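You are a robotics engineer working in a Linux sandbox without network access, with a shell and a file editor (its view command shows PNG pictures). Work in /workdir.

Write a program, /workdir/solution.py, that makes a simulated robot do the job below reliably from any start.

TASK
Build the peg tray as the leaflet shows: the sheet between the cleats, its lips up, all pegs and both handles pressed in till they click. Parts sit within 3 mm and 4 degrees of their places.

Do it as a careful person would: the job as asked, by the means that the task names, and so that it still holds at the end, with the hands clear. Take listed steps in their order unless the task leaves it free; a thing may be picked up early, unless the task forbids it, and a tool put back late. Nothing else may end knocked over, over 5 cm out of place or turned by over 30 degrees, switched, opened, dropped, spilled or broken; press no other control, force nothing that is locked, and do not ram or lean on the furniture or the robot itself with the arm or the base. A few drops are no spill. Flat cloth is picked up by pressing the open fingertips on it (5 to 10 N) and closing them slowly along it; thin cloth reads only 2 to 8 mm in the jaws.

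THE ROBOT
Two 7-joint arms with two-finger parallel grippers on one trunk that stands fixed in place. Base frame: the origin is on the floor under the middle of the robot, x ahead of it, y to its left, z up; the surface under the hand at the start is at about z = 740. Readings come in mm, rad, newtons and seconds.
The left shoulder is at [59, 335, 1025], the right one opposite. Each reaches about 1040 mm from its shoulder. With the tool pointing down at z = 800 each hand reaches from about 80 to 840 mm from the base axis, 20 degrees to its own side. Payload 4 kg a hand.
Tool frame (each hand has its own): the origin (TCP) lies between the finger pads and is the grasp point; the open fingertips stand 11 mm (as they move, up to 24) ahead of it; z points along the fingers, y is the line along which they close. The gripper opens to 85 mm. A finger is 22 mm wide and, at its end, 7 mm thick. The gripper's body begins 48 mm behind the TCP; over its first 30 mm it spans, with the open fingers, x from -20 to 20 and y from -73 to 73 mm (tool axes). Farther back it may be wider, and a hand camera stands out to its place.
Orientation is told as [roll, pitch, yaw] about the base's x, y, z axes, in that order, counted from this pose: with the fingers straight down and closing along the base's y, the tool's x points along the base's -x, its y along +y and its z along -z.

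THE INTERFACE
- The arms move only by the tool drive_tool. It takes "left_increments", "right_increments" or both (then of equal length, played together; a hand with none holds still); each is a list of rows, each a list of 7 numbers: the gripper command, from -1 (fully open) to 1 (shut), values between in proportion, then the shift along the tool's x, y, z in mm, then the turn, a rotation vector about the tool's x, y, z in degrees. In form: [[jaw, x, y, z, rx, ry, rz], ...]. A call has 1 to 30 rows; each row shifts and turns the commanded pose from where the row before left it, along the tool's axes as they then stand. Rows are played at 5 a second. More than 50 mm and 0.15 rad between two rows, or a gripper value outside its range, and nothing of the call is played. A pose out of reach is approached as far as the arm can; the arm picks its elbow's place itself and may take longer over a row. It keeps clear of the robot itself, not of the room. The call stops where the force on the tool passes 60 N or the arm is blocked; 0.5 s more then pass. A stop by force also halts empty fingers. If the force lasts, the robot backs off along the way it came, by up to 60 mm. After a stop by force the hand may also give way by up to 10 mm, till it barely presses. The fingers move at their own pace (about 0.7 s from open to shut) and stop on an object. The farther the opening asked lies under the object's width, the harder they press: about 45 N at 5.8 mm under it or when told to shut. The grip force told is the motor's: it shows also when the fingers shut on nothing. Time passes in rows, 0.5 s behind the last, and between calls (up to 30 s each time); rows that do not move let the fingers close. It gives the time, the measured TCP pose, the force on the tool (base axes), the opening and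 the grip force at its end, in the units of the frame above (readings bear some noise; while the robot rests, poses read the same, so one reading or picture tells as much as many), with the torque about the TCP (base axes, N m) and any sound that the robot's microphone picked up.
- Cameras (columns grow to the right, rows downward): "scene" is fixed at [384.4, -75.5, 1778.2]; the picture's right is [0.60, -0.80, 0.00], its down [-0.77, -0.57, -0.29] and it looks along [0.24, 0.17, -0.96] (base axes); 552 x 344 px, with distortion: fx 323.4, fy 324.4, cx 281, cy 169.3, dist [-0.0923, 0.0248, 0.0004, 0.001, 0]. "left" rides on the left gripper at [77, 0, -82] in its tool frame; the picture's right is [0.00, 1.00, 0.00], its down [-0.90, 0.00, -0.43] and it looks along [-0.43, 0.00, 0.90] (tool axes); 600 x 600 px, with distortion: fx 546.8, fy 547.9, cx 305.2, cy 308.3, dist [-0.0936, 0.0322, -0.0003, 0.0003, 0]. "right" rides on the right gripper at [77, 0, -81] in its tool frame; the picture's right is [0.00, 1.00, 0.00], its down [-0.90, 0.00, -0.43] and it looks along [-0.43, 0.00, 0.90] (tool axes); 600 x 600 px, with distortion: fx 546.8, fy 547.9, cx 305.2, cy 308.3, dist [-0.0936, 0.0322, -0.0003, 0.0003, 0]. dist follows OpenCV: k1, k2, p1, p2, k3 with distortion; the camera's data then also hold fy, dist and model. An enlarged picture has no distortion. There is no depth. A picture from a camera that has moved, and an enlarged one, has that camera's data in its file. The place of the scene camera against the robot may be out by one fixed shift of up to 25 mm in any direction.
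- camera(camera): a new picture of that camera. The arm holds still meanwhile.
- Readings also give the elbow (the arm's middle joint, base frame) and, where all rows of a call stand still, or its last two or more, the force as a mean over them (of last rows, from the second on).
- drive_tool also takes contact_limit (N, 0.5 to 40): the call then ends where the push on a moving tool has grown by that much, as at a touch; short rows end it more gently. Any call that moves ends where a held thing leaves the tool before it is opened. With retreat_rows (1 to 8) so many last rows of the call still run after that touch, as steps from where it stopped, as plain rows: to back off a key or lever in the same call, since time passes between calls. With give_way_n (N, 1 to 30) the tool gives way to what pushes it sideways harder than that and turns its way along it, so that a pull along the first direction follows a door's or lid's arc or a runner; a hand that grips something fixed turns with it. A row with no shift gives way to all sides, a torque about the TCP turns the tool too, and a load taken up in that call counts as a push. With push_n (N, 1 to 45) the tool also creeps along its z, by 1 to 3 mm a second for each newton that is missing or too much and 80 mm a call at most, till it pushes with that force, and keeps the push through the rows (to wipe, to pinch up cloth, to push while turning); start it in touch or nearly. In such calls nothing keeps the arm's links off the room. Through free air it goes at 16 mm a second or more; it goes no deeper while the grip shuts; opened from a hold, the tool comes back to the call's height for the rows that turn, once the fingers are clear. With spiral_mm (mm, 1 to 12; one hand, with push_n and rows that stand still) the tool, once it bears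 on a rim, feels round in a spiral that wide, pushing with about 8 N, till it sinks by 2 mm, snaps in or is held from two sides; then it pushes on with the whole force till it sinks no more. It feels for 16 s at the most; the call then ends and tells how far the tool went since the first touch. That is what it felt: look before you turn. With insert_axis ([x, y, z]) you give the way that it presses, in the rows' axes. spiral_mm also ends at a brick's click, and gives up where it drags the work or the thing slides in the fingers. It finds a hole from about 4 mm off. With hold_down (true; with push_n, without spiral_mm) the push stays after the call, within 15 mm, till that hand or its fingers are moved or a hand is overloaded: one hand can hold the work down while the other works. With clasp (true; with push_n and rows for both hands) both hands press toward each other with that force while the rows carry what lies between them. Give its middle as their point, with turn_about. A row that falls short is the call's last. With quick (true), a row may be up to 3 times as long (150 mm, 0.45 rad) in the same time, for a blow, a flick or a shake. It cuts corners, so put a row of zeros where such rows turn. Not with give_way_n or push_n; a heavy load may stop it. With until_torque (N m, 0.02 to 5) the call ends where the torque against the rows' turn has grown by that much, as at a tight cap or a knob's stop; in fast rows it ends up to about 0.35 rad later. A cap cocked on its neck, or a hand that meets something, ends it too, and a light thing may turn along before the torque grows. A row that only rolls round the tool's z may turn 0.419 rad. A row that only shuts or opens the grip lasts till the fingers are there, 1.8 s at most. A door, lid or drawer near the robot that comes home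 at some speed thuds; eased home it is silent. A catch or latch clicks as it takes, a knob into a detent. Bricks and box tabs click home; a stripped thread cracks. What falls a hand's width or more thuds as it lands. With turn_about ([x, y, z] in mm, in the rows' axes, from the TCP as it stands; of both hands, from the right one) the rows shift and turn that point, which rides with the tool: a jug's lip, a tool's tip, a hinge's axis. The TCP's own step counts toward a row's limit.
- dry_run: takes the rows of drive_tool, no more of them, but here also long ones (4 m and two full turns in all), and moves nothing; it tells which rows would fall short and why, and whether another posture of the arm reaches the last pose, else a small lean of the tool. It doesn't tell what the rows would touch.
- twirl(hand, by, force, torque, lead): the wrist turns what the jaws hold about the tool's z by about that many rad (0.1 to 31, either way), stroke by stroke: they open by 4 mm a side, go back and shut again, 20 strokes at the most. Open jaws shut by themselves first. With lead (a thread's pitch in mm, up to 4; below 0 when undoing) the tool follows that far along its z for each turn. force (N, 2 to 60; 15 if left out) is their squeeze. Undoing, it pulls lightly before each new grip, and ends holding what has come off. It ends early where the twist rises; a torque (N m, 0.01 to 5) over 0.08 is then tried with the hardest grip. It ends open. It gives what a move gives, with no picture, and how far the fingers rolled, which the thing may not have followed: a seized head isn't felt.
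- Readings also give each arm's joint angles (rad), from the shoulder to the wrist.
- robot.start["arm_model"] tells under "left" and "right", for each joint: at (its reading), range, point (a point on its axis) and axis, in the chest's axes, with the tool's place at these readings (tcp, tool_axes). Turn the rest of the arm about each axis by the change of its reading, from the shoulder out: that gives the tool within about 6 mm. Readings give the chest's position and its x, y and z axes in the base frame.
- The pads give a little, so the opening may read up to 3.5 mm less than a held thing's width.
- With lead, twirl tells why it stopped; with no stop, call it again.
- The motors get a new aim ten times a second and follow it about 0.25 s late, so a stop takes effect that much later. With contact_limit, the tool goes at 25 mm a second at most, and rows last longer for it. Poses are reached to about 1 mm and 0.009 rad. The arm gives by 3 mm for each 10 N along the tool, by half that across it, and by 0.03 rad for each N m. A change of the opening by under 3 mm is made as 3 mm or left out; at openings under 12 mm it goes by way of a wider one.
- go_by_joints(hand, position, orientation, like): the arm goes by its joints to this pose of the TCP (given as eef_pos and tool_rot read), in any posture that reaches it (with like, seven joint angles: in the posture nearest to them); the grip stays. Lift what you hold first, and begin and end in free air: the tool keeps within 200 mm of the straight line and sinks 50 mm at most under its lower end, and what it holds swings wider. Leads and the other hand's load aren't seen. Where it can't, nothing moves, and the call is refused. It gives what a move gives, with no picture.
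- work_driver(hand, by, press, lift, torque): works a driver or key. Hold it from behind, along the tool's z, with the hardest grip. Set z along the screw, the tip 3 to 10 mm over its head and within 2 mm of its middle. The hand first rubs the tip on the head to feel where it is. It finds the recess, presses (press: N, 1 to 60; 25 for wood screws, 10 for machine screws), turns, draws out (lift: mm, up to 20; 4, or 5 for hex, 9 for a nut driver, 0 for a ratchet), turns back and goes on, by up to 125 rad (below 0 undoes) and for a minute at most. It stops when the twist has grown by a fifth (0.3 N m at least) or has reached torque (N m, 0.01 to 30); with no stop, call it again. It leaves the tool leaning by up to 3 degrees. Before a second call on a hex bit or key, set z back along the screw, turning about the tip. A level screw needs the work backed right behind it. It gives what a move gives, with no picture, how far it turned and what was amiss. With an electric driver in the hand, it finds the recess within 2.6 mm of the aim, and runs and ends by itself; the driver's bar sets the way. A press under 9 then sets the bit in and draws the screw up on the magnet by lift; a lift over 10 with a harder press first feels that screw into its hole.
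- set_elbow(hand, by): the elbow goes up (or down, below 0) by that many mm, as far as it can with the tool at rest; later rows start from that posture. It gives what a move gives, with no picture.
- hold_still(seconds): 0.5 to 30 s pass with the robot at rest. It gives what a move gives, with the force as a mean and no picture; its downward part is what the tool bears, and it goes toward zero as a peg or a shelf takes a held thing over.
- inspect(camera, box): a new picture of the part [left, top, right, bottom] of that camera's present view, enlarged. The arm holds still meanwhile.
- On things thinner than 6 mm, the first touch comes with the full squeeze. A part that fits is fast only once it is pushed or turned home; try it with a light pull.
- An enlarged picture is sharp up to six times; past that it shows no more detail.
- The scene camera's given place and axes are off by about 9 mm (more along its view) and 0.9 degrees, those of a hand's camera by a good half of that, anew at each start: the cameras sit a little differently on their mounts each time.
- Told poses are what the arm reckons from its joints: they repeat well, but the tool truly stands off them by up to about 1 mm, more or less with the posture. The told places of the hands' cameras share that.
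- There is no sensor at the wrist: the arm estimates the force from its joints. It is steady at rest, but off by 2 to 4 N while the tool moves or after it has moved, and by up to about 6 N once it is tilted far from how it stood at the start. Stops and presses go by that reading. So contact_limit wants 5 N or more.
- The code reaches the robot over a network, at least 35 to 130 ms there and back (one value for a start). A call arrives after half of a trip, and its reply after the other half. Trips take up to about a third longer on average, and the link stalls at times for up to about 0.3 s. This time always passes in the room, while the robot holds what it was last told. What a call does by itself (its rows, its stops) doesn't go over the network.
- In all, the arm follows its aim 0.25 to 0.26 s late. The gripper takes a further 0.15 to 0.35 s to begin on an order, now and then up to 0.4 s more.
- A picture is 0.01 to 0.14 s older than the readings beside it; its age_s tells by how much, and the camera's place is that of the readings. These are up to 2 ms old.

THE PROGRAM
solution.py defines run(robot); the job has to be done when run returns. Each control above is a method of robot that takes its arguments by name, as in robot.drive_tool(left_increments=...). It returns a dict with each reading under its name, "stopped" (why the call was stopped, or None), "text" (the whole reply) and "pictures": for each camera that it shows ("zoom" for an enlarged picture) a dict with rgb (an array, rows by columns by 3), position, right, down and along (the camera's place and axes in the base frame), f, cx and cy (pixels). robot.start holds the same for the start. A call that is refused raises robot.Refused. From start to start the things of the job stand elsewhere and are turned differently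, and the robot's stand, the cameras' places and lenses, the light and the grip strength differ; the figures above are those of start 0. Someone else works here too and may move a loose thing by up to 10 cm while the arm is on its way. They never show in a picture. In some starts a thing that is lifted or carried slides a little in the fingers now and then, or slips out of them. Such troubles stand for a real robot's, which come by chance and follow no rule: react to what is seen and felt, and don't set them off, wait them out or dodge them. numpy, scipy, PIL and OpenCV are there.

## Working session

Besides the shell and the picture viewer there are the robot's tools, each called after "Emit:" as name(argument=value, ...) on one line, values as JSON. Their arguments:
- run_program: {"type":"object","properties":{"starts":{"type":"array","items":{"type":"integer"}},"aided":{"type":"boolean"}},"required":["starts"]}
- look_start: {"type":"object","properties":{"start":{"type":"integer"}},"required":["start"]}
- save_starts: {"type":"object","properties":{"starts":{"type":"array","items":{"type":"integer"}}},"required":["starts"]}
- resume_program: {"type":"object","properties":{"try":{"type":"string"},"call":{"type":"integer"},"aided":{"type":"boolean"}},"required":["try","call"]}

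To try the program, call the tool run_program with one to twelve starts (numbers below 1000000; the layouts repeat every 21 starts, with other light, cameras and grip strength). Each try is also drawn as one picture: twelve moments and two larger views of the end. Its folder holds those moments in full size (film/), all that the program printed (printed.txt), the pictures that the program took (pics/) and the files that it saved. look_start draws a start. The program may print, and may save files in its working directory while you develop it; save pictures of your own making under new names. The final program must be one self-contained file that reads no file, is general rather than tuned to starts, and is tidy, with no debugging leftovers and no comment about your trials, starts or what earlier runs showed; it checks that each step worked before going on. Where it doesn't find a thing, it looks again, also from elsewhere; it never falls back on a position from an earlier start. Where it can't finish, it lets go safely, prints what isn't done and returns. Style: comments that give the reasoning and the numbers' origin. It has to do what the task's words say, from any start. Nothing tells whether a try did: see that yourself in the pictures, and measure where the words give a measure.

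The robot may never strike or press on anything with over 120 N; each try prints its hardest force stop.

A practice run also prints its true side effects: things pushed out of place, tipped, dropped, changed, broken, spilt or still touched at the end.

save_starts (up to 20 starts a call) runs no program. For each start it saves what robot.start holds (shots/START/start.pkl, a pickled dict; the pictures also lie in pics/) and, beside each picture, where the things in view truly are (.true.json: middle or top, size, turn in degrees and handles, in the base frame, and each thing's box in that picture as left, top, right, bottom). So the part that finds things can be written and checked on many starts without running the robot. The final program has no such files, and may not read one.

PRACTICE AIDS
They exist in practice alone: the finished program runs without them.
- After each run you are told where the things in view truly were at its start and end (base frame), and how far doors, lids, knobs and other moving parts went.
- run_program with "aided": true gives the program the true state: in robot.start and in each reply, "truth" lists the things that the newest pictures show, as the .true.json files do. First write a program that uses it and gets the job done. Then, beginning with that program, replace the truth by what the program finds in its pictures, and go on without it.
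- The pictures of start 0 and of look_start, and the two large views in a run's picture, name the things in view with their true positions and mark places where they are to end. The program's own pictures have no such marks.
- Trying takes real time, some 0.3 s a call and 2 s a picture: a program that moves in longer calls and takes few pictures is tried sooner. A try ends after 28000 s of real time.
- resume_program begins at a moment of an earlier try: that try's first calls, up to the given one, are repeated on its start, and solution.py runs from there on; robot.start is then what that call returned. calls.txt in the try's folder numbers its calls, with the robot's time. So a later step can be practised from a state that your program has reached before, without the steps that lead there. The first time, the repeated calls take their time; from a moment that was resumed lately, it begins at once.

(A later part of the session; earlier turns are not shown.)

```bash
cd /workdir; wc -l src/* dev/*; cat src/1_head.py src/2_view.py
```

```text
  108 src/1_head.py
  272 src/2_view.py
  105 src/3_solid.py
  228 src/4_arm.py
  109 src/5_cell.py
  147 src/6_sheet.py
  252 src/7_parts.py
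   30 src/9_run.py
   76 dev/base.py
    2 dev/corrL.npy
   40 dev/dbg.py
   31 dev/e1.py
    5 dev/e2.py
   35 dev/e3.py
   14 dev/e4.py
   43 dev/geo.py
   12 dev/lay.py
   30 dev/lib.py
   43 dev/m1.py
   16 dev/m2.py
   24 dev/m3.py
    3 dev/mk.sh
    9 dev/mont.py
    9 dev/pk2png.py
   15 dev/state.py
    3 dev/sum.sh
   21 dev/t1.py
   13 dev/t2.py
   25 dev/t3.py
 1720 total
"""Builds the peg tray in the leaflet's order: sheet, six pegs, two handles.

Lengths are in mm, angles in rad, poses are 4 x 4 matrices in the base frame.
A part's own origin lies where it meets the face that it sits on, z up; the
long side of board, sheet and handle is x.
"""
import copy
import itertools

import cv2
import numpy as np
from scipy.ndimage import map_coordinates, maximum_filter
from scipy.optimize import least_squares
from scipy.spatial.transform import Rotation

DEG = np.pi / 180
UP = np.array([0.0, 0.0, 1.0])

# The parts' sizes, measured in the hand cameras' pictures and by touch.
TABLE_Z = 740.0
BOARD_Z = TABLE_Z + 16.0
PEG_STAND_Z, HANDLE_STAND_Z = TABLE_Z + 18.0, TABLE_Z + 16.0
BOARD_HALF = np.array([168.0, 105.0])
SHEET_HALF = np.array([140.0, 95.0])
SHEET_THICK = 2.0
LIP_Y = SHEET_HALF[1] - SHEET_THICK / 2
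PEG_HOLES = np.array([[x, y, 0.0] for x in (-100, 0, 100) for y in (-49, 49)])
HANDLE_HOLES = np.array([[x, y, 0.0] for x in (-157, 157) for y in (-50, 50)])
PEG_HOLE_R, HANDLE_HOLE_R, SHEET_HOLE_R = 6.4, 4.3, 7.0
HEAD_R, HEAD_SIDE, HEAD_TOP, STEM_R, STEM_LONG = 12.8, 12.0, 20.0, 6.0, 13.0
BAR_R, BAR_Z, LEG_X, BEND_R, COLLAR_R, PIN_R, PIN_LONG = 4.7, 44.0, 50.0, 10.0, 6.5, 4.0, 11.0

# The robot: shoulders from the task, link lengths from its arm model.
SHOULDER = {"left": np.array([59.0, 335.0, 1025.0]), "right": np.array([59.0, -335.0, 1025.0])}
WRIST_BACK = 309.4      # from the TCP back to the wrist's bend
ARM_REACH = 712.0       # shoulder to wrist; 735 is dead straight and can't be steered
ARM_FOLD = 275.0        # the elbow's joint ends at 243
FINGERTIP = 23.5        # ahead of the TCP at openings under 40 mm
POINTING_DOWN = np.diag([-1.0, 1.0, -1.0])
CAMERA_LEAN = 25.5 * DEG    # between the fingers and the hand camera's line of sight


class Setback(Exception):
    """A step didn't work; it may work when it is begun again."""


def wrap(angle):
    return (angle + np.pi) % (2 * np.pi) - np.pi


def unit(v):
    return v / np.maximum(np.linalg.norm(v, axis=-1, keepdims=True), 1e-9)


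def turn(vector):
    return Rotation.from_rotvec(vector).as_matrix()


def pose(position=(0, 0, 0), axes=np.eye(3)):
    out = np.eye(4)
    out[:3, :3], out[:3, 3] = axes, position
    return out


def upright(x, y, z, yaw=0.0):
    return pose((x, y, z), turn(yaw * UP))


def yaw_of(frame):
    return np.arctan2(frame[1, 0], frame[0, 0])


def tilt_of(frame):
    return np.arccos(np.clip(frame[2, 2], -1, 1))


def apply(frame, points):
    return np.asarray(points, float) @ frame[:3, :3].T + frame[:3, 3]


def inverse(frame):
    return pose(-frame[:3, :3].T @ frame[:3, 3], frame[:3, :3].T)


def shifted(frame, by):
    return pose(frame[:3, 3] + by, frame[:3, :3])


def nudged(frame, six):
    """The frame, moved along and turned about its own axes."""
    return frame @ pose(six[:3], turn(six[3:]))


def gap(a, b):
    """Distance and angle between two poses."""
    return (np.linalg.norm(a[:3, 3] - b[:3, 3]),
            Rotation.from_matrix(a[:3, :3].T @ b[:3, :3]).magnitude())


def circle(count):
    a = np.linspace(0, 2 * np.pi, count, endpoint=False)
    return np.stack([np.cos(a), np.sin(a), 0 * a], -1)


def grid(xs, ys, z=0.0):
    return np.array([[x, y, z] for x in xs for y in ys], float)


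# ---------------------------------------------------------------- pictures

def told_frame(picture):
    u, _, v = np.linalg.svd(np.c_[picture["right"], picture["down"], picture["along"]])
    return pose(picture["position"], u @ v)


class View:
    """One picture with the geometry of its camera."""

    def __init__(self, picture, mount_error=np.zeros(6), tool=None, opening=85.0):
        self.rgb = np.asarray(picture["rgb"], np.float32)
        self.size = np.array(self.rgb.shape[1::-1])
        self.told = told_frame(picture)
        self.frame = nudged(self.told, mount_error)
        self.focal = np.array([picture["f"], picture.get("fy", picture["f"])])
        self.centre = np.array([picture["cx"], picture["cy"]])
        self.lens = np.asarray(picture.get("dist", np.zeros(5)), float)
        self.tool, self.opening = tool, opening
        soft = cv2.GaussianBlur(self.rgb, (0, 0), 0.7)
        # The root keeps the glints on metal from outweighing its outline.
        root = 20 * np.sqrt(soft + 4)
        self.slopes = np.concatenate([np.gradient(root, axis=1), np.gradient(root, axis=0)], -1)
        # Ratios of colours hold under any light; the 8 keeps the grain of black out.
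        self.log = np.log(soft + 8)

    @property
    def eye(self):
        return self.frame[:3, 3]

    def _distort(self, n):
        x, y = n[..., 0], n[..., 1]
        r = x * x + y * y
        k1, k2, p1, p2, k3 = self.lens
        g = 1 + r * (k1 + r * (k2 + r * k3))
        return np.stack([x * g + 2 * p1 * x * y + p2 * (r + 2 * x * x),
                         y * g + p1 * (r + 2 * y * y) + 2 * p2 * x * y], -1)

    def pixel(self, points):
        q = (np.asarray(points, float) - self.eye) @ self.frame[:3, :3]
        n = np.clip(q[..., :2] / np.maximum(q[..., 2:], 1e-3), -2, 2)
        return self._distort(n) * self.focal + self.centre

    def ray(self, pixels):
        wanted = (np.asarray(pixels, float) - self.centre) / self.focal
        n = wanted.copy()
        for _ in range(8):
            n += wanted - self._distort(n)
        return unit(np.concatenate([n, np.ones(n.shape[:-1] + (1,))], -1) @ self.frame[:3, :3].T)

    def at_height(self, pixels, z):
        d = self.ray(pixels)
        return self.eye + d * ((z - self.eye[2]) / np.minimum(d[..., 2:], -0.05))

    def scale(self, point):
        """Pixels for each mm at that point."""
        return self.focal[0] / max((point - self.eye) @ self.frame[:3, 2], 1.0)

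    def shows(self, points, margin=1.5):
        """Which points lie in the picture and aren't behind the hand's own fingers."""
        points = np.asarray(points, float)
        px = self.pixel(points)
        seen = np.all((px > 3) & (px < self.size - 4), -1)
        if self.tool is None:
            return seen
        to_tool = inverse(self.tool)
        eye = apply(to_tool, self.eye)
        way = apply(to_tool, points) - eye + 1e-9
        half = self.opening / 2
        # The fingers swing on 57 mm links, so their tips draw back as they open.
        tip = FINGERTIP - 57 + np.sqrt(57 ** 2 - (half - 5) ** 2)
        boxes = [([-11, half, tip - 38], [11, half + 7, tip]),
                 ([-8, half, tip - 45], [8, half + 16, tip - 6]),
                 ([-14, 0, -200], [14, 75, tip - 42])]
        for (low, high), side in itertools.product(boxes, (1, -1)):
            a = ((np.array(low) - margin) * [1, side, 1] - eye) / way
            b = ((np.array(high) + margin) * [1, side, 1] - eye) / way
            enter, leave = np.minimum(a, b).max(-1), np.maximum(a, b).min(-1)
            seen &= ~((enter < leave) & (enter < 1) & (leave > 0))
        return seen

    @staticmethod
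    def _sample(image, pixels):
        flat = np.asarray(pixels).reshape(-1, 2).T[::-1]
        out = [map_coordinates(image[..., c], flat, order=1, mode="nearest")
               for c in range(image.shape[2])]
        return np.stack(out, -1).reshape(np.shape(pixels)[:-1] + (-1,))

    def colour(self, points):
        return self._sample(self.log, self.pixel(points))

    def edge_strength(self, pixels, normals):
        """Change of colour for each pixel across an edge, whichever side is the brighter."""
        s = self._sample(self.slopes, pixels)
        return np.linalg.norm(s[..., :3] * normals[..., :1] + s[..., 3:] * normals[..., 1:], axis=-1)

    def best_shift(self, pixels, normals, reach):
        """The shift that lays an outline on the picture's edges."""
        steps = np.arange(-np.ceil(reach), np.ceil(reach) + 1)
        shifts = grid(steps, steps)[:, :2]
        strength = self.edge_strength(pixels + shifts[:, None], normals)
        # The root lets an edge all the way round count for more than a short, hard one.
        return shifts[np.sqrt(strength).mean(1).argmax()]

    def edges(self, pixels, normals, reach):
        """The edge across each outline point, and whether there is one."""
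        steps = np.arange(-reach, reach + 0.01, 0.25)
        strength = self.edge_strength(pixels[:, None] + normals[:, None] * steps[:, None],
                                      normals[:, None])
        peak = strength.max(1, keepdims=True)
        near = abs(steps - steps[strength.argmax(1)][:, None]) <= 1.25
        weight = np.maximum(strength - 0.7 * peak, 1e-9) * near
        offset = (weight * steps).sum(1) / weight.sum(1)
        found = (peak[:, 0] > 4) & (abs(offset) < reach - 0.4)    # grain gives up to 3
        return pixels + normals * offset[:, None], found

    def from_above(self, z, step):
        """The picture laid out on the table's plan at height z: points, colours, what's seen."""
        corners = self.at_height(grid((0, self.size[0]), (0, self.size[1]))[:, :2], z)
        low = np.maximum(corners.min(0)[:2], [380, -600])     # a little more than the table
        high = np.maximum(np.minimum(corners.max(0)[:2], [1150, 1000]), low + 4 * step)
        x, y = np.meshgrid(np.arange(low[0], high[0], step), np.arange(low[1], high[1], step))
        points = np.stack([x, y, 0 * x + z], -1)
        px = self.pixel(points).astype(np.float32)
        blur = max(0.4 * step * self.scale(points.mean((0, 1))), 0.3)
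        colours = cv2.remap(cv2.GaussianBlur(self.log, (0, 0), min(blur, 3)), px[..., 0], px[..., 1],
                            cv2.INTER_LINEAR, borderMode=cv2.BORDER_REPLICATE)
        return points, colours, self.shows(points)


# With log colours, 2G - R - B is 0.5 on the table and 0.05 on grey; R - B is 1.3 on the board.
def is_yellow(c):
    return c[..., 0] - c[..., 2] > 0.6


def is_green(c):
    return (2 * c[..., 1] - c[..., 0] - c[..., 2] > 0.27) & ~is_yellow(c)


def is_blue(c):
    return (c[..., 2] - c[..., 0] > 0.1) & ~is_green(c)


def is_grey(c):
    return ~is_green(c) & ~is_yellow(c)


def patch_means(image, step, span):
    """Offsets (mm) about a point of a plan picture, and a function that gives for each of
    its points the mean over a patch of these offsets."""
    count = int(span / step)
    around = np.stack(np.meshgrid(*[np.arange(-count, count + 1) * step] * 2), -1)
    image = np.ascontiguousarray(image, np.float32)
    return around, lambda patch: cv2.filter2D(image, -1, (patch / patch.sum()).astype(np.float32))


def peaks(score, least, apart, most):
    """Flat indices of the best local peaks."""
    found = np.flatnonzero((score == maximum_filter(score, 2 * apart + 1)) & (score > least))
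    return found[np.argsort(-score.flat[found])][:most]


def spots(view, z, step=2.0):
    """Places at height z of round spots as big as a peg's head and brighter than all around them.
    Brightness is judged in red, of which the table and the stands have little."""
    points, colours, seen = view.from_above(z, step)
    around, mean = patch_means(colours[..., 0], step, 24)
    r = np.linalg.norm(around, axis=-1)
    ring = (r > HEAD_R + 4) & (r < HEAD_R + 9)
    sides = [mean(ring & (around @ way[:2] > 0.8 * r)) for way in circle(8)]
    inner = mean(r < HEAD_R - 1)
    score = (inner - np.sort(sides, 0)[-2]) * seen      # one side may have a bolt or a neighbour
    return points.reshape(-1, 3)[peaks(score, 0.2, 8, 12)]


def bars(view, z, step=2.0):
    """Poses at height z of bright, straight bars as long as a handle's."""
    points, colours, seen = view.from_above(z, step)
    around, mean = patch_means(colours[..., 0], step, 70)
    yaws, fits, gapless = np.arange(0, 180, 3) * DEG, [], []
    for yaw in yaws:
        x, y = np.moveaxis(around @ turn(yaw * UP)[:2, :2], -1, 0)
        core, beside = abs(y) < 3.5, abs(abs(y) - 9) < 2.5
        ridges = [mean(core & piece) - mean(beside & piece) for piece in (abs(x - at) < 9 for at in range(-45, 46, 18))]
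        fits.append(np.mean(ridges, 0))
        gapless.append(np.min(ridges[1:-1], 0))
    best = np.argmax(fits, 0)
    score = np.max(fits, 0) * seen * ~is_yellow(colours) * (np.take_along_axis(np.array(gapless), best[None], 0)[0] > 0.25)
    return [upright(*points.reshape(-1, 3)[k], yaws[best.flat[k]]) for k in peaks(score, 0.35, 15, 8)]


def rim(view, frame, hole, radius, reach):
    """The pixel of a hole's middle, sought within reach mm of its place in frame; or None."""
    ring = circle(40)
    middle = apply(frame, hole)
    seen = view.shows(apply(frame, hole + radius * ring))
    if seen.mean() < 0.7:
        return None
    ring = ring[seen]
    pixels = view.pixel(apply(frame, hole + radius * ring))
    along = view.pixel(apply(frame, hole + radius * ring + 0.1 * np.cross(UP, ring))) - pixels
    normals = unit(along[:, ::-1] * [1, -1])
    scale = view.scale(middle)
    shift = view.best_shift(pixels, normals, reach * scale)
    edge, found = view.edges(pixels + shift, normals, 1.5 + 0.4 * scale)
    if found.sum() < 24:
        return None
    off, lines = ((edge - pixels) * normals).sum(1)[found], np.c_[normals, np.ones(len(ring))][found]
    fit = least_squares(lambda x: lines @ x - off, [*shift, 0], loss="cauchy", f_scale=0.3)
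    if (abs(fit.fun) < 0.5 + 0.1 * scale).sum() < 24 or abs(fit.x[2]) > 0.7 + 0.4 * scale:
        return None
    return view.pixel(middle) + fit.x[:2]


# How far each of a pose's six numbers may stray in a fit: free, or held.
FLAT = np.array([50, 50, 1e-3, 1e-6, 1e-6, 1.0])
NEARLY_FLAT = np.array([50, 50, 5, 0.013, 0.013, 1.0])
LOOSE = np.array([50, 50, 50, 1.0, 1.0, 1.0])


class Plate:
    """A flat thing that is known by the colour along its border and by its holes."""

    def __init__(self, holes, radii, half=None, border=None, own_colour=None):
        self.holes, self.radii = np.array(holes, float), np.array(radii)
        self.half, self.border, self.own_colour = half, border, own_colour

    def search(self, view, z, step=3.0):
        """Its pose to about 3 mm and 1 degree anywhere in the picture, or None: a template
        asks for its own colour just inside the outline and for another just outside."""
        points, colours, seen = view.from_above(z, step)
        # Unseen places don't vote; the margin keeps the picture's edge from being mirrored.
        votes = np.pad(np.where(self.own_colour(colours), 1, -1) * seen, 70)
        around, mean = patch_means(votes, step, np.hypot(*self.half) + 26)
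        best = (0.45, None)     # 1 is a full match, half of the outline in sight gives 0.5
        for yaw in np.arange(0, 180, 2) * DEG:
            out = abs(around @ turn(yaw * UP)[:2, :2]) - self.half
            inside = (out.max(-1) < 0) & (out > -self.border).any(-1)
            outside = (out.max(-1) > 0) & (out.max(-1) < 18)
            match = (mean(inside) - mean(outside))[70:-70, 70:-70] / 2
            if match.max() > best[0]:
                best = (match.max(), upright(*points.reshape(-1, 3)[match.argmax()], yaw))
        return best[1]

    def sightings(self, view, frame, reach):
        """Hole numbers with the pixels at which these holes are seen."""
        found = {i: rim(view, frame, hole, radius, reach)
                 for i, (hole, radius) in enumerate(zip(self.holes, self.radii))}
        return {i: px for i, px in found.items() if px is not None}

    def measure(self, view, frame, reach=3, freedom=FLAT, least=2):
        """The pose fitted to the holes near frame's, with the holes used; or (None, {})."""
        seen = self.sightings(view, frame, reach)
        while len(seen) >= least:
            holes, pixels = self.holes[list(seen)], np.array(list(seen.values()))
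            fit = least_squares(
                lambda x: np.r_[(view.pixel(apply(nudged(frame, x * freedom), holes)) - pixels).ravel(), x],
                np.zeros(6), method="lm")
            fitted = nudged(frame, fit.x * freedom)
            miss = np.hypot(*fit.fun[:-6].reshape(-1, 2).T) / view.scale(fitted[:3, 3])
            if miss.max() < 0.15 * reach + 0.01 * np.ptp(holes, axis=0).max():
                return fitted, seen
            del seen[list(seen)[miss.argmax()]]
        return None, {}


# The sheet leaves 28 mm at the board's ends bare, and 10 along its sides.
BOARD = Plate(np.r_[PEG_HOLES, HANDLE_HOLES], [PEG_HOLE_R] * 6 + [HANDLE_HOLE_R] * 4,
              BOARD_HALF, np.array([24, 8]), is_yellow)
SHEET = Plate(PEG_HOLES, [SHEET_HOLE_R] * 6, SHEET_HALF, np.array([30, 30]), is_grey)
BOARD_ENDS = Plate(HANDLE_HOLES, [HANDLE_HOLE_R] * 4)
PIN_HOLES = Plate(grid((-LEG_X, LEG_X), [0]), [HANDLE_HOLE_R] * 2)
```

```bash
cd /workdir; cat src/3_solid.py src/4_arm.py
```

```text
def lathe(profile, at=(0, 0, 0)):
    """Points of a round, convex piece with this (radius, height) profile."""
    return np.concatenate([circle(48) * r + z * UP for r, z in profile]) + at


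def rod(a, b):
    """Points of a piece of the handle's wire from a to b, with round ends."""
    ball = lathe([(BAR_R * np.cos(t), BAR_R * np.sin(t)) for t in np.linspace(-90, 90, 13) * DEG])
    return np.r_[ball + a, ball + b]


class Solid:
    """A peg or a handle: convex pieces whose outline is laid on the edges in a picture."""

    def __init__(self, body, pins):
        self.body, self.pins = body, pins

    def outline(self, view, frame, sunk):
        """Points (own axes) where the line of sight grazes it, and the outline's normals there.
        The pins of a sunk part are in their holes."""
        hulls = []
        for piece in self.body + ([] if sunk else self.pins):
            px = view.pixel(apply(frame, piece))
            order = cv2.convexHull(px.astype(np.float32), returnPoints=False)[:, 0]
            sides = np.roll(px[order], -1, 0) - px[order]
            hulls.append((piece[order], px[order], sides, unit(sides[:, ::-1] * [1, -1])))
        spacing = max(1.5 * view.scale(frame[:3, 3]), 2.0)
        points, normals = [], []
        for own, (corners, px, sides, outward) in enumerate(hulls):
            run = np.r_[0, np.cumsum(np.linalg.norm(sides, axis=1))]
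            at = np.arange(0, run[-1], spacing)
            k = np.searchsorted(run, at, "right") - 1
            part = ((at - run[k]) / np.maximum(run[k + 1] - run[k], 1e-9))[:, None]
            here = px[k] + part * sides[k]
            free = np.ones(len(at), bool)
            for other, (_, px2, _, outward2) in enumerate(hulls):
                if other != own:
                    free &= (here @ outward2.T - (px2 * outward2).sum(1)).max(1) > -0.1
            points.append((corners[k] + part * (np.roll(corners, -1, 0)[k] - corners[k]))[free])
            normals.append(outward[k][free])
        points, normals = np.concatenate(points), np.concatenate(normals)
        seen = view.shows(apply(frame, points))
        return points[seen], normals[seen]

    def fit(self, views, frame, freedom, reach=3.0, sunk=False):
        """The pose that fits the outline, and the share of the outline that lies on an edge.

        reach is how many mm off frame may be; freedom is how far each of its six numbers
        may stray. Only the first view is trusted for the place: a further one, from the
        other hand, may be off by some 2 mm and mainly tells the turn.
        """
        x = np.zeros(6 + 2 * len(views))

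        def seen_at(x, v, points):
            slack = x[6 + 2 * v:8 + 2 * v] * (2.0 * views[v].scale(frame[:3, 3]) if v else 0)
            return views[v].pixel(apply(nudged(frame, x[:6] * freedom), points)) + slack

        for first, window in ((True, 1.2), (False, 0.8), (False, 0.4)):
            matches, count = [], 0
            for v, view in enumerate(views):
                points, normals = self.outline(view, nudged(frame, x[:6] * freedom), sunk)
                if len(points) < 8:
                    return frame, 0.0
                pixels, scale = seen_at(x, v, points), view.scale(frame[:3, 3])
                if first:
                    some = slice(None, None, 1 + len(points) // 80)
                    pixels = pixels + view.best_shift(pixels[some], normals[some], reach * scale)
                edge, found = view.edges(pixels, normals, 1.5 + window * scale)
                matches.append((v, points[found], normals[found], edge[found]))
                count += len(points)

            def misses(x):
                return np.concatenate([((seen_at(x, v, points) - edge) * normals).sum(1)
                                       for v, points, normals, edge in matches])

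            # Least squares, weighted anew each time so that stray edges count little.
            weight = np.ones(len(misses(x)))
            for _ in range(4):
                x = least_squares(lambda x: np.r_[misses(x) * weight, x], x, method="lm").x
                weight = 1 / np.sqrt(1 + (misses(x) / (0.7 if first else 0.4)) ** 2)
        on_edge = abs(misses(x)) < 0.6 + 0.1 * views[0].scale(frame[:3, 3])
        return nudged(frame, x[:6] * freedom), on_edge.sum() / count


def make_peg():
    dome = [(HEAD_R * np.cos(t), HEAD_SIDE + (HEAD_TOP - HEAD_SIDE) * np.sin(t))
            for t in np.linspace(0, 90, 9) * DEG]
    stem = [(STEM_R, 0), (STEM_R, 1.5 - STEM_LONG), (STEM_R - 1.5, -STEM_LONG)]
    return Solid([lathe([(HEAD_R, 0)] + dome)], [lathe(stem)])


def make_handle():
    bend = [np.array([LEG_X - BEND_R + BEND_R * np.sin(t), 0, BAR_Z - BEND_R + BEND_R * np.cos(t)])
            for t in np.linspace(0, 90, 5) * DEG] + [np.array([LEG_X, 0, BAR_R])]
    line = [p * [-1, 1, 1] for p in bend[::-1]] + bend
    feet = [(-LEG_X, 0, 0), (LEG_X, 0, 0)]
    pin = [(PIN_R, 0), (PIN_R, 1 - PIN_LONG), (PIN_R - 1, -PIN_LONG)]
    return Solid([rod(a, b) for a, b in zip(line, line[1:])]
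                 + [lathe([(COLLAR_R, 0), (COLLAR_R, 2)], at) for at in feet],
                 [lathe(pin, at) for at in feet])


PEG, HANDLE = make_peg(), make_handle()


# ---------------------------------------------------------------- arms

def attitude(yaw, lean):
    """Tool axes: pointing down, turned by yaw, then tipped by the level rotation vector lean."""
    return turn([lean[0], lean[1], 0]) @ turn(yaw * UP) @ POINTING_DOWN


def yaw_and_lean(axes):
    about = np.cross(-UP, axes[:, 2])
    lean = unit(about) * np.arctan2(np.linalg.norm(about), -axes[2, 2])
    return yaw_of(turn(-lean) @ axes @ POINTING_DOWN), lean[:2]


def leaning(heading, angle):
    """The lean that points the fingers that way."""
    return angle * np.array([np.sin(heading), -np.cos(heading)])


class Arm:
    """One arm with its hand and camera. Rows are relative, so it keeps track of its aim."""

    def __init__(self, cell, name):
        self.cell, self.robot, self.name = cell, cell.robot, name
        self.shoulder = SHOULDER[name]
        self.side = 1 if name == "left" else -1
        self.aim, self.aim_checks = self.tool, 9
        self.jaw = 1 - 2 * min(self.opening, 85) / 85
        self.mount = inverse(self.tool) @ told_frame(self.robot.start["pictures"][name])
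        self.mount_error = np.zeros(6)
        self.view, self.holding = None, False

    def reading(self, key):
        return self.cell.reply[f"{self.name}_{key}"]

    @property
    def tool(self):
        axes = Rotation.from_euler("xyz", self.reading("tool_rot")).as_matrix() @ POINTING_DOWN
        return pose(self.reading("eef_pos"), axes)

    @property
    def opening(self):
        return self.reading("opening")

    @property
    def force(self):
        return np.array(self.reading("contact_force"), float)

    def look(self):
        reply = self.robot.camera(camera=self.name)
        self.cell.listen(reply)
        picture = reply["pictures"][self.name]
        self.view = View(picture, self.mount_error, told_frame(picture) @ inverse(self.mount), self.opening)
        return self.view

    def foresee(self, tool):
        """The geometry that a view from that tool pose would have."""
        view = copy.copy(self.view)
        view.tool, view.opening, view.frame = tool, self.opening, nudged(tool @ self.mount, self.mount_error)
        return view

    def bearing(self, point):
        return np.arctan2(*(point - self.shoulder)[1::-1])

    @staticmethod
    def wrist(tool):
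        return tool[:3, 3] - WRIST_BACK * tool[:3, 2]

    def stretch(self, tool):
        return np.linalg.norm(self.wrist(tool) - self.shoulder)

    def twist(self, tool):
        """The hand's turn from the middle of the last joint's range, where the camera is on
        the side away from the shoulder. The joint ends at 175 degrees either way, and the
        elbow's place adds up to some 20."""
        x, y, _ = (self.wrist(tool) - self.shoulder) @ tool[:3, :3]
        return np.arctan2(y, x)

    def reaches(self, *tools):
        return all(ARM_FOLD <= self.stretch(t) <= ARM_REACH and abs(self.twist(t)) < 150 * DEG for t in tools)

    def outward(self, point, lean, twist=0.0):
        """Tool axes with the fingers leaning away from the shoulder, toward that point."""
        bearing = self.bearing(point)
        return attitude(bearing + np.pi + twist, leaning(bearing, lean))

    def viewpoint(self, point, distance, lean=CAMERA_LEAN, twist=0.0):
        """A tool pose with that point in the picture's middle, leaning otherwise where it has to."""
        for more in sorted(np.arange(-39, 40, 3) * DEG, key=abs):
            axes = self.outward(point, lean + more, twist)
            eye = point - distance * (axes @ self.mount[:3, 2])
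            tool = pose(eye - axes @ self.mount[:3, 3], axes)
            if ARM_FOLD + 10 < self.stretch(tool) < ARM_REACH - 15:
                break
        return tool

    def leg(self, start, goal, twist, grip):
        """The way between two poses as a function of 0 to 1. The hand turns the way round that
        keeps the last joint (now at twist) in its range, and draws in where it would overreach.
        With a grip, the held part goes straight and stays level."""
        held = pose(axes=POINTING_DOWN) if grip is None else grip
        a, b = start @ held, goal @ held
        (yaw, lean), (end_yaw, end_lean) = (yaw_and_lean(f[:3, :3] @ POINTING_DOWN) for f in (a, b))
        needed = self.bearing(self.wrist(goal)) - self.bearing(self.wrist(start)) + self.twist(goal) - twist
        by = wrap(end_yaw - yaw)
        if abs(by) > 10 * DEG:
            by = needed + wrap(by - needed)
        limit = max(ARM_REACH, self.stretch(start), self.stretch(goal)) + 3

        def at(s):
            axes = attitude(yaw + s * by, lean + s * (end_lean - lean)) @ POINTING_DOWN
            tool = pose(a[:3, 3] + s * (b - a)[:3, 3], axes) @ inverse(held)
            inward = unit((self.shoulder - self.wrist(tool)) * [1, 1, 0])
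            return shifted(tool, max(self.stretch(tool) - limit, 0) * inward)
        return at

    def path(self, goals, step, grip=None):
        """Poses a row apart from the aim through the goals, eased at each leg's ends."""
        joint = -self.side * self.reading("joint angles")[6]
        start, poses = self.aim, []
        twist = joint + wrap(self.twist(start) - joint)
        for goal in goals:
            at, shares = self.leg(start, goal, twist, grip), np.linspace(0, 1, 21)
            gaps = np.array([gap(at(a), at(b)) for a, b in zip(shares, shares[1:])])
            # A row takes 50 mm and 0.15 rad at most; slow moves turn slowly too.
            rows = np.r_[0, np.cumsum((gaps / [step, min(0.135, 0.004 * step)]).max(1) + 1e-9)]
            count = int(np.ceil(rows[-1] + 1.0))
            pace = np.minimum(1, 0.5 * np.minimum(np.arange(count) + 1, count - np.arange(count)))
            poses += [at(s) for s in np.interp(np.cumsum(pace) / pace.sum() * rows[-1], rows, shares)]
            start, twist = goal, self.twist(goal)
        return poses

    def rows(self, poses):
        rows = []
        for a, b in zip([self.aim] + poses, poses):
            move = inverse(a) @ b
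            spin = Rotation.from_matrix(move[:3, :3]).as_rotvec(degrees=True)
            rows.append([float(v) for v in (self.jaw, *move[:3, 3], *spin)])
        return rows

    def drive(self, poses, **options):
        """Plays the poses, 30 to a call; False where the arm was stopped on the way."""
        for first in range(0, len(poses), 30):
            some = poses[first:first + 30]
            reply = self.cell.note(self.robot.drive_tool(**{f"{self.name}_increments": self.rows(some)}, **options))
            short = "out of reach" in reply["text"]
            if reply["stopped"] or short or "push_n" in options:
                self.aim, self.aim_checks = self.tool, 1
                if short:
                    show(self, "SHORT")
                    raise Setback(f"the {self.name} arm can't reach there")
                return not reply["stopped"]
            self.aim = some[-1]
        return True

    def go(self, *goals, step=45.0, grip=None):
        """Moves through free air and comes to rest."""
        poses = self.path(goals, step, grip)
        if not self.drive(poses + poses[-1:]):
            show(self, "STOPPED")
            raise Setback(f"the {self.name} arm was stopped: {self.cell.reply['stopped']}")
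        # After a stop the aim is known only from one reading. The arm comes to rest about
        # 0.5 mm to any side of its aim, so the mean of the next readings tells it better.
        if gap(self.aim, self.tool)[0] > 3:
            self.aim, self.aim_checks = self.tool, 1
        elif self.aim_checks < 6:
            self.aim_checks += 1
            off = inverse(self.aim) @ self.tool
            self.aim = nudged(self.aim, np.r_[off[:3, 3], Rotation.from_matrix(off[:3, :3]).as_rotvec()]
                              / self.aim_checks)

    def settle(self, goal, step=12.0, grip=None):
        """Goes to the goal, then leads the aim by what the arm has stopped short."""
        self.go(goal, step=step, grip=grip)
        for _ in range(3):
            distance, angle = gap(self.tool, goal)
            if distance < 0.45 and angle < 0.2 * DEG:
                break
            self.drive([goal @ inverse(self.tool) @ self.aim] * 2)

    def feel(self, goal, limit=8.0, step=3.0):
        """Moves slowly toward the goal; True where it touched something first."""
        return not self.drive(self.path([goal], step), contact_limit=limit)

    def set_jaws(self, opening):
        self.jaw = 1 - 2 * opening / 85
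        self.holding = False
        self.drive([self.aim])

    def grasp(self, width):
        """Shuts the jaws on a thing of that width."""
        self.set_jaws(0)
        if abs(self.opening - width) > 1 + 0.1 * width:
            raise Setback(f"the jaws shut to {self.opening:.1f} mm instead of {width:.1f}")
        self.holding = True

    def release(self, clearance=8):
        self.set_jaws(min(self.opening + 2 * clearance, 85))

    def relax(self):
        """Takes the aim back to where the tool is, which ends a push."""
        self.drive(self.path([self.tool], 5))

    def lifted(self, z):
        """The aim, raised straight up to z at least, as far as the arm reaches."""
        rise = max(z - self.aim[2, 3], 0.0)
        while rise > 0 and self.stretch(shifted(self.aim, rise * UP)) > ARM_REACH + 14:
            rise -= 5
        return shifted(self.aim, max(rise, 0.0) * UP)

    def travel(self, goal, z=TABLE_Z + 130, step=45.0, opening=None):
        """Goes to the goal with the TCP at z or higher; at the default, the empty
        fingers pass 40 mm over the handles. The jaws change once it is there."""
        legs = [self.lifted(z)] if self.aim[2, 3] < z - 1 else []
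        if goal[2, 3] < z - 1:
            legs.append(shifted(goal, (z - goal[2, 3]) * UP))
        self.go(*legs, goal, step=step)
        if opening is not None and not self.holding and abs(self.opening - opening) > 3:
            self.set_jaws(opening)

    def park(self):
        """Out to its own side, clear of the other arm and of the work."""
        bearing = self.side * 30 * DEG
        point = np.r_[self.shoulder[:2] + 560 * np.array([np.cos(bearing), np.sin(bearing)]), TABLE_Z + 270]
        goal = pose(point, self.outward(point, 10 * DEG))
        if gap(self.aim, goal)[0] > 10:
            self.travel(goal)
```

```bash
cd /workdir; cat src/5_cell.py src/6_sheet.py
```

```text
# ---------------------------------------------------------------- the job

def nearest_turn(frame, like):
    """The frame, or the same turned by half a turn, whichever is more like the other."""
    return frame if frame[:3, 0] @ like[:3, 0] >= 0 else frame @ upright(0, 0, 0, np.pi)


class Cell:
    def __init__(self, robot):
        self.robot, self.reply = robot, robot.start
        self.left, self.right = Arm(self, "left"), Arm(self, "right")
        self.board = None
        self.latched = False
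        self.sheet_place = None
        self.pegs, self.handles, self.filled = [], [], set()

    def note(self, reply):
        self.reply = reply
        self.listen(reply)
        return reply

    def listen(self, reply):
        """A push fit snaps as it goes home, and pops as it comes out again."""
        heard = " ".join(line for line in reply["text"].splitlines() if "heard" in line)
        self.latched = (self.latched or "snap" in heard) and "pop" not in heard

    def other(self, arm):
        return self.right if arm is self.left else self.left

    def places(self, arm, first=None):
        """Where to look for a thing: where it is expected, then all over the arm's part of the table."""
        around = grid((690, 600, 820), arm.side * np.array([180, 500, -100, 700]), TABLE_Z)
        if first is None:
            return list(around)
        return [first] + sorted(around, key=lambda p: np.linalg.norm(p - first))

    def find_plate(self, arm, plate, z, expected):
        """Seeks the board or the sheet; gives its pose and a view of it from straight above."""
        self.other(arm).park()
        for point in self.places(arm, expected):
            for _ in range(3):
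                arm.travel(arm.viewpoint(point, 440), opening=85)
                view = arm.look()
                found = plate.search(view, z)
                if found is None:
                    break
                if np.linalg.norm(found[:2, 3] - point[:2]) < 40:
                    measured = plate.measure(view, found, 7, *((LOOSE, 4) if plate is SHEET else ()))[0]
                    # Once it is built, no hole of the board is left to be seen.
                    if measured is not None or plate is BOARD:
                        return (found if measured is None else measured), view
                    break
                point = found[:3, 3]
        raise Setback("the board isn't to be seen" if plate is BOARD else "the sheet isn't to be seen")

    def keep_board(self, frame):
        """The board keeps the sense that it was first given, so its holes keep their numbers."""
        self.board = frame if self.board is None else nearest_turn(frame, self.board)
        return self.board

    def find_board(self, arm):
        frame, view = self.find_plate(arm, BOARD, BOARD_Z, None if self.board is None else self.board[:3, 3])
        # The sheet may lie a little askew, so only the handles' holes tell the board's place for sure.
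        ends = BOARD_ENDS.measure(view, frame, 3)[0]
        self.keep_board(frame if ends is None else ends)
        return view

    def on_board(self, frame):
        return np.all(abs((inverse(self.board) @ frame)[:2, 3]) < BOARD_HALF)

    def let_go(self):
        """Sets down what is still held, opens the jaws and lifts both hands clear."""
        for arm in (self.left, self.right):
            arm.aim, arm.aim_checks = arm.tool, 1
            if arm.holding and arm.opening > 1:
                arm.feel(shifted(arm.aim, (TABLE_Z + FINGERTIP - arm.aim[2, 3]) * UP), 6)
            if arm.jaw == 1:
                arm.release()
            arm.drive(arm.path([arm.lifted(TABLE_Z + 130)], 15))

    def calibrate(self, arm):
        """Finds how the hand camera really sits (some 5 mm and half a degree off) from
        views of the bare board's holes with the hand turned and leaned in different ways."""
        view = self.find_board(arm)
        views, start = [view], self.board
        for distance, lean, twist in ((360, 20, -80), (340, 42, 0), (360, 20, 80), (230, 25, 0)):
            arm.travel(arm.viewpoint(start[:3, 3], distance, lean * DEG, twist * DEG))
            views.append(arm.look())
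        sightings = [BOARD.measure(view, start, 15)[1] for view in views]
        if sum(len(seen) >= 4 for seen in sightings) < 4:
            raise Setback("too few of the board's holes were seen")
        # Spreads from the task: the mount's error, and that of each told pose; holes are found to 0.2 px.
        mount, told = np.repeat([4.0, 0.4 * DEG], 3), np.repeat([0.5, 0.08 * DEG], 3)

        def misses(x):
            board, out = nudged(start, x[6:12] * FLAT), []
            for view, seen, slip in zip(views, sightings, x[12:].reshape(-1, 6)):
                view.frame = nudged(view.told, x[:6] * mount + slip * told)
                out += [(view.pixel(apply(board, BOARD.holes[i])) - px) / 0.2 for i, px in seen.items()]
            return np.r_[np.concatenate(out), x]

        fit = least_squares(misses, np.zeros(12 + 6 * len(views)), method="lm")
        if abs(fit.x[12:]).max() > 4.5:
            raise Setback("the views of the board don't agree")
        arm.mount_error = fit.x[:6] * mount
        self.keep_board(nudged(start, fit.x[6:12] * FLAT))
        dbg("calibrated", arm.name, arm.mount_error[:3], arm.mount_error[3:] / DEG, "slip", abs(fit.x[12:]).max(), "rms", fit.fun[:-len(fit.x)].std() * 0.2, [len(s) for s in sightings], self.board)



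# ---------------------------------------------------------------- the sheet

def lip_grip(side, flip, lean):
    """The tool in the sheet's frame, gripping the middle of a lip as low as it can: the
    sheet's weight pries at the jaws, and the lip's 18 mm are all the lever that they have."""
    axes = turn([0, lean, 0]) @ turn(flip * UP) @ POINTING_DOWN
    tip = np.array([0, side * LIP_Y, SHEET_THICK + 0.5 + 11 * abs(np.sin(lean))])
    return pose(tip - FINGERTIP * axes[:, 2], axes)


def plan_sheet(cell, sheet):
    """The arm, its place on the sheet, and the sheet's half turn on the board: the grip
    that leans and turns least and hides least from the other hand's camera."""
    plans = []
    for arm, side, flip, half, lean in itertools.product(
            (cell.left, cell.right), (-1, 1), (0, np.pi), (0, np.pi), np.arange(-30, 31, 5) * DEG):
        hold = lip_grip(side, flip, lean)
        pick, place = sheet @ hold, cell.board @ upright(0, 0, 0, half) @ hold
        if arm.reaches(shifted(pick, 80 * UP), shifted(place, 80 * UP)):
            to_eye = unit(cell.other(arm).shoulder - cell.board[:3, 3])
            in_sight = to_eye @ ((place - cell.board)[:3, 3] / LIP_Y + place[:3, 0])
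            cost = abs(lean) + 0.1 * abs(arm.twist(pick) - arm.twist(place)) + 0.15 * in_sight
            plans.append((cost, arm, hold, half))
    if not plans:
        raise Setback("the sheet is out of reach")
    return min(plans, key=lambda plan: plan[0])[1:]


def measure_sheet(view, guess, reach, least=4):
    """The pose of the sheet's underside from its holes, which are seen on its top; or None."""
    top = SHEET.measure(view, nudged(guess, [0, 0, SHEET_THICK, 0, 0, 0]), reach, LOOSE, least)[0]
    if top is not None and reach > 3:
        top = SHEET.measure(view, top, 2, LOOSE, least)[0]
    return None if top is None else nudged(top, [0, 0, -SHEET_THICK, 0, 0, 0])


def find_sheet(cell, expected):
    """The sheet's pose, and the view that shows it."""
    top, view = cell.find_plate(cell.left, SHEET, TABLE_Z + 10, expected)
    sheet = nudged(top, [0, 0, -SHEET_THICK, 0, 0, 0])
    if sheet[2, 3] < TABLE_Z + 3:
        flat = SHEET.measure(view, upright(*top[:2, 3], TABLE_Z + SHEET_THICK, yaw_of(top)))[0]
        sheet = sheet if flat is None else shifted(flat, -SHEET_THICK * UP)
    return sheet, view


def is_laid(view, sheet, board):
    """Between the cleats the sheet has 1 mm of play; on one, its middle is 2 mm too high."""
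    board = BOARD_ENDS.measure(view, board, 6, NEARLY_FLAT, 3)[0]
    if board is None or sheet is None:
        return False
    off = inverse(board) @ nearest_turn(sheet, board)
    corners = grid((-1, 1), (-1, 1)) * [*SHEET_HALF, 0]
    dbg("is_laid", off, abs(apply(off, corners) - corners)[:, :2].max())
    return abs(apply(off, corners) - corners)[:, :2].max() < 1.9 and off[2, 3] < 1.3


def take_sheet(arm, sheet, hold):
    """Grips the lip; gives the sheet's pose in the tool."""
    pick = sheet @ hold
    arm.travel(shifted(pick, 60 * UP), opening=25)
    if not SHEET.sightings(arm.look(), nudged(sheet, [0, 0, SHEET_THICK, 0, 0, 0]), 3):
        raise Setback("the sheet isn't where it was")
    arm.settle(shifted(pick, 24 * UP))
    if not arm.feel(shifted(arm.aim, -20 * UP), 6):
        arm.feel(shifted(arm.aim, -12 * UP), 6, 1.5)
    show(arm, "felt"); dbg("depth", (arm.tool - pick)[:3, 3])
    if arm.tool[2, 3] > pick[2, 3] + 5:
        raise Setback("the fingers came down on the lip")
    arm.drive([shifted(arm.tool, UP)] * 2)
    arm.grasp(SHEET_THICK)
    return inverse(arm.tool) @ sheet


def lift_sheet(arm):
    """Lifts till the far edge is 20 mm over the cleats. A weak grip lets it hang by up to
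    25 degrees, which the jaws tell: 17 mm of droop for each mm that they are pried open."""
    low, shut, height = arm.aim, arm.opening, 0
    while height < (wanted := min(45 + 17 * (arm.opening - shut), 140)):
        height = wanted + 10
        arm.go(shifted(low, height * UP), step=10)
    show(arm, "lifted %.0f %.1f" % (height, arm.reading("grasp_force")))
    return TABLE_Z + height


def lower_sheet(arm, eye, grip, board, half):
    """Steers the sheet over the cleats by the other hand's pictures, and sets it down.
    The droop is left alone: the far edge lands first, and the sheet levels as the lip follows."""
    lip = pose(apply(inverse(grip), FINGERTIP * UP))
    arm.go(board @ upright(0, 0, 12, half) @ inverse(grip), step=10, grip=grip)
    for _ in range(6):
        view = eye.look()
        followed = BOARD_ENDS.measure(view, board, 4)[0]
        if followed is not None and gap(followed, board)[0] > 0.8:
            board = followed
        goal, seen = board @ upright(0, 0, 0, half), measure_sheet(view, arm.tool @ grip, 12, 3)
        if seen is None:
            dbg("UNSEEN")
            break
        droop = Rotation.from_matrix((inverse(goal) @ seen)[:3, :3]).as_rotvec()[0]
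        level = seen @ lip @ pose(axes=turn([-droop, 0, 0])) @ inverse(lip)
        off = inverse(goal) @ level
        dbg("sheet in board", off, "droop", droop / DEG, "slid", inverse(arm.tool @ grip) @ level, "board", None if followed is None else inverse(board) @ followed)
        if off[2, 3] < 10 and abs(off[:2, 3]).max() < 0.45 and abs(yaw_of(off)) < 0.2 * DEG:
            break
        grip = inverse(arm.tool) @ level
        arm.go(shifted(goal, 7 * UP) @ inverse(level) @ arm.aim, step=8, grip=grip)
    arm.feel(shifted(arm.aim, -16 * UP), 6, 1.5)
    arm.release()
    arm.go(shifted(arm.aim, 60 * UP), step=15)


def lay_sheet(cell):
    sheet, view = find_sheet(cell, cell.sheet_place)
    if is_laid(view, sheet, cell.board):
        return
    arm, hold, half = plan_sheet(cell, sheet)
    eye = cell.other(arm)
    dbg("sheet", sheet, "plan", arm.name, hold, half)

    def watch(plate):
        """From farther back than it stands out, the eye leaves the other arm room."""
        eye.travel(eye.viewpoint(cell.board[:3, 3], 450, 65 * DEG), opening=85)
        view = eye.look()
        board = plate.measure(view, cell.board, 6, NEARLY_FLAT, 3)[0]
        if board is None:
            raise Setback("the board isn't where it was")
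        return board

    nearly_there = gap(nearest_turn(sheet, cell.board), cell.board)[0] < 15
    board = watch(BOARD_ENDS) if nearly_there else None
    grip = take_sheet(arm, sheet, hold)
    z = lift_sheet(arm)
    if not nearly_there:
        # It is turned near the table's front edge, where its corners clear the leaflet.
        x, y = np.clip(cell.board[0, 3] - 80, 580, 640), cell.board[1, 3] + arm.side * 340
        yaws = yaw_of(sheet), yaw_of(cell.board) + half
        cell.sheet_place = np.array([x, y, TABLE_Z])
        arm.go(*(upright(x, y, z, yaw) @ inverse(grip) for yaw in yaws), step=20, grip=grip)
        board = watch(BOARD)
        arm.go(upright(*board[:2, 3], z, yaw_of(board) + half) @ inverse(grip), step=20, grip=grip)
    cell.sheet_place = board[:3, 3]
    lower_sheet(arm, eye, grip, board, half)
    view = cell.find_board(cell.left)
    if not is_laid(view, measure_sheet(view, cell.board, 6), cell.board):
        raise Setback("the sheet doesn't lie between the cleats")
```

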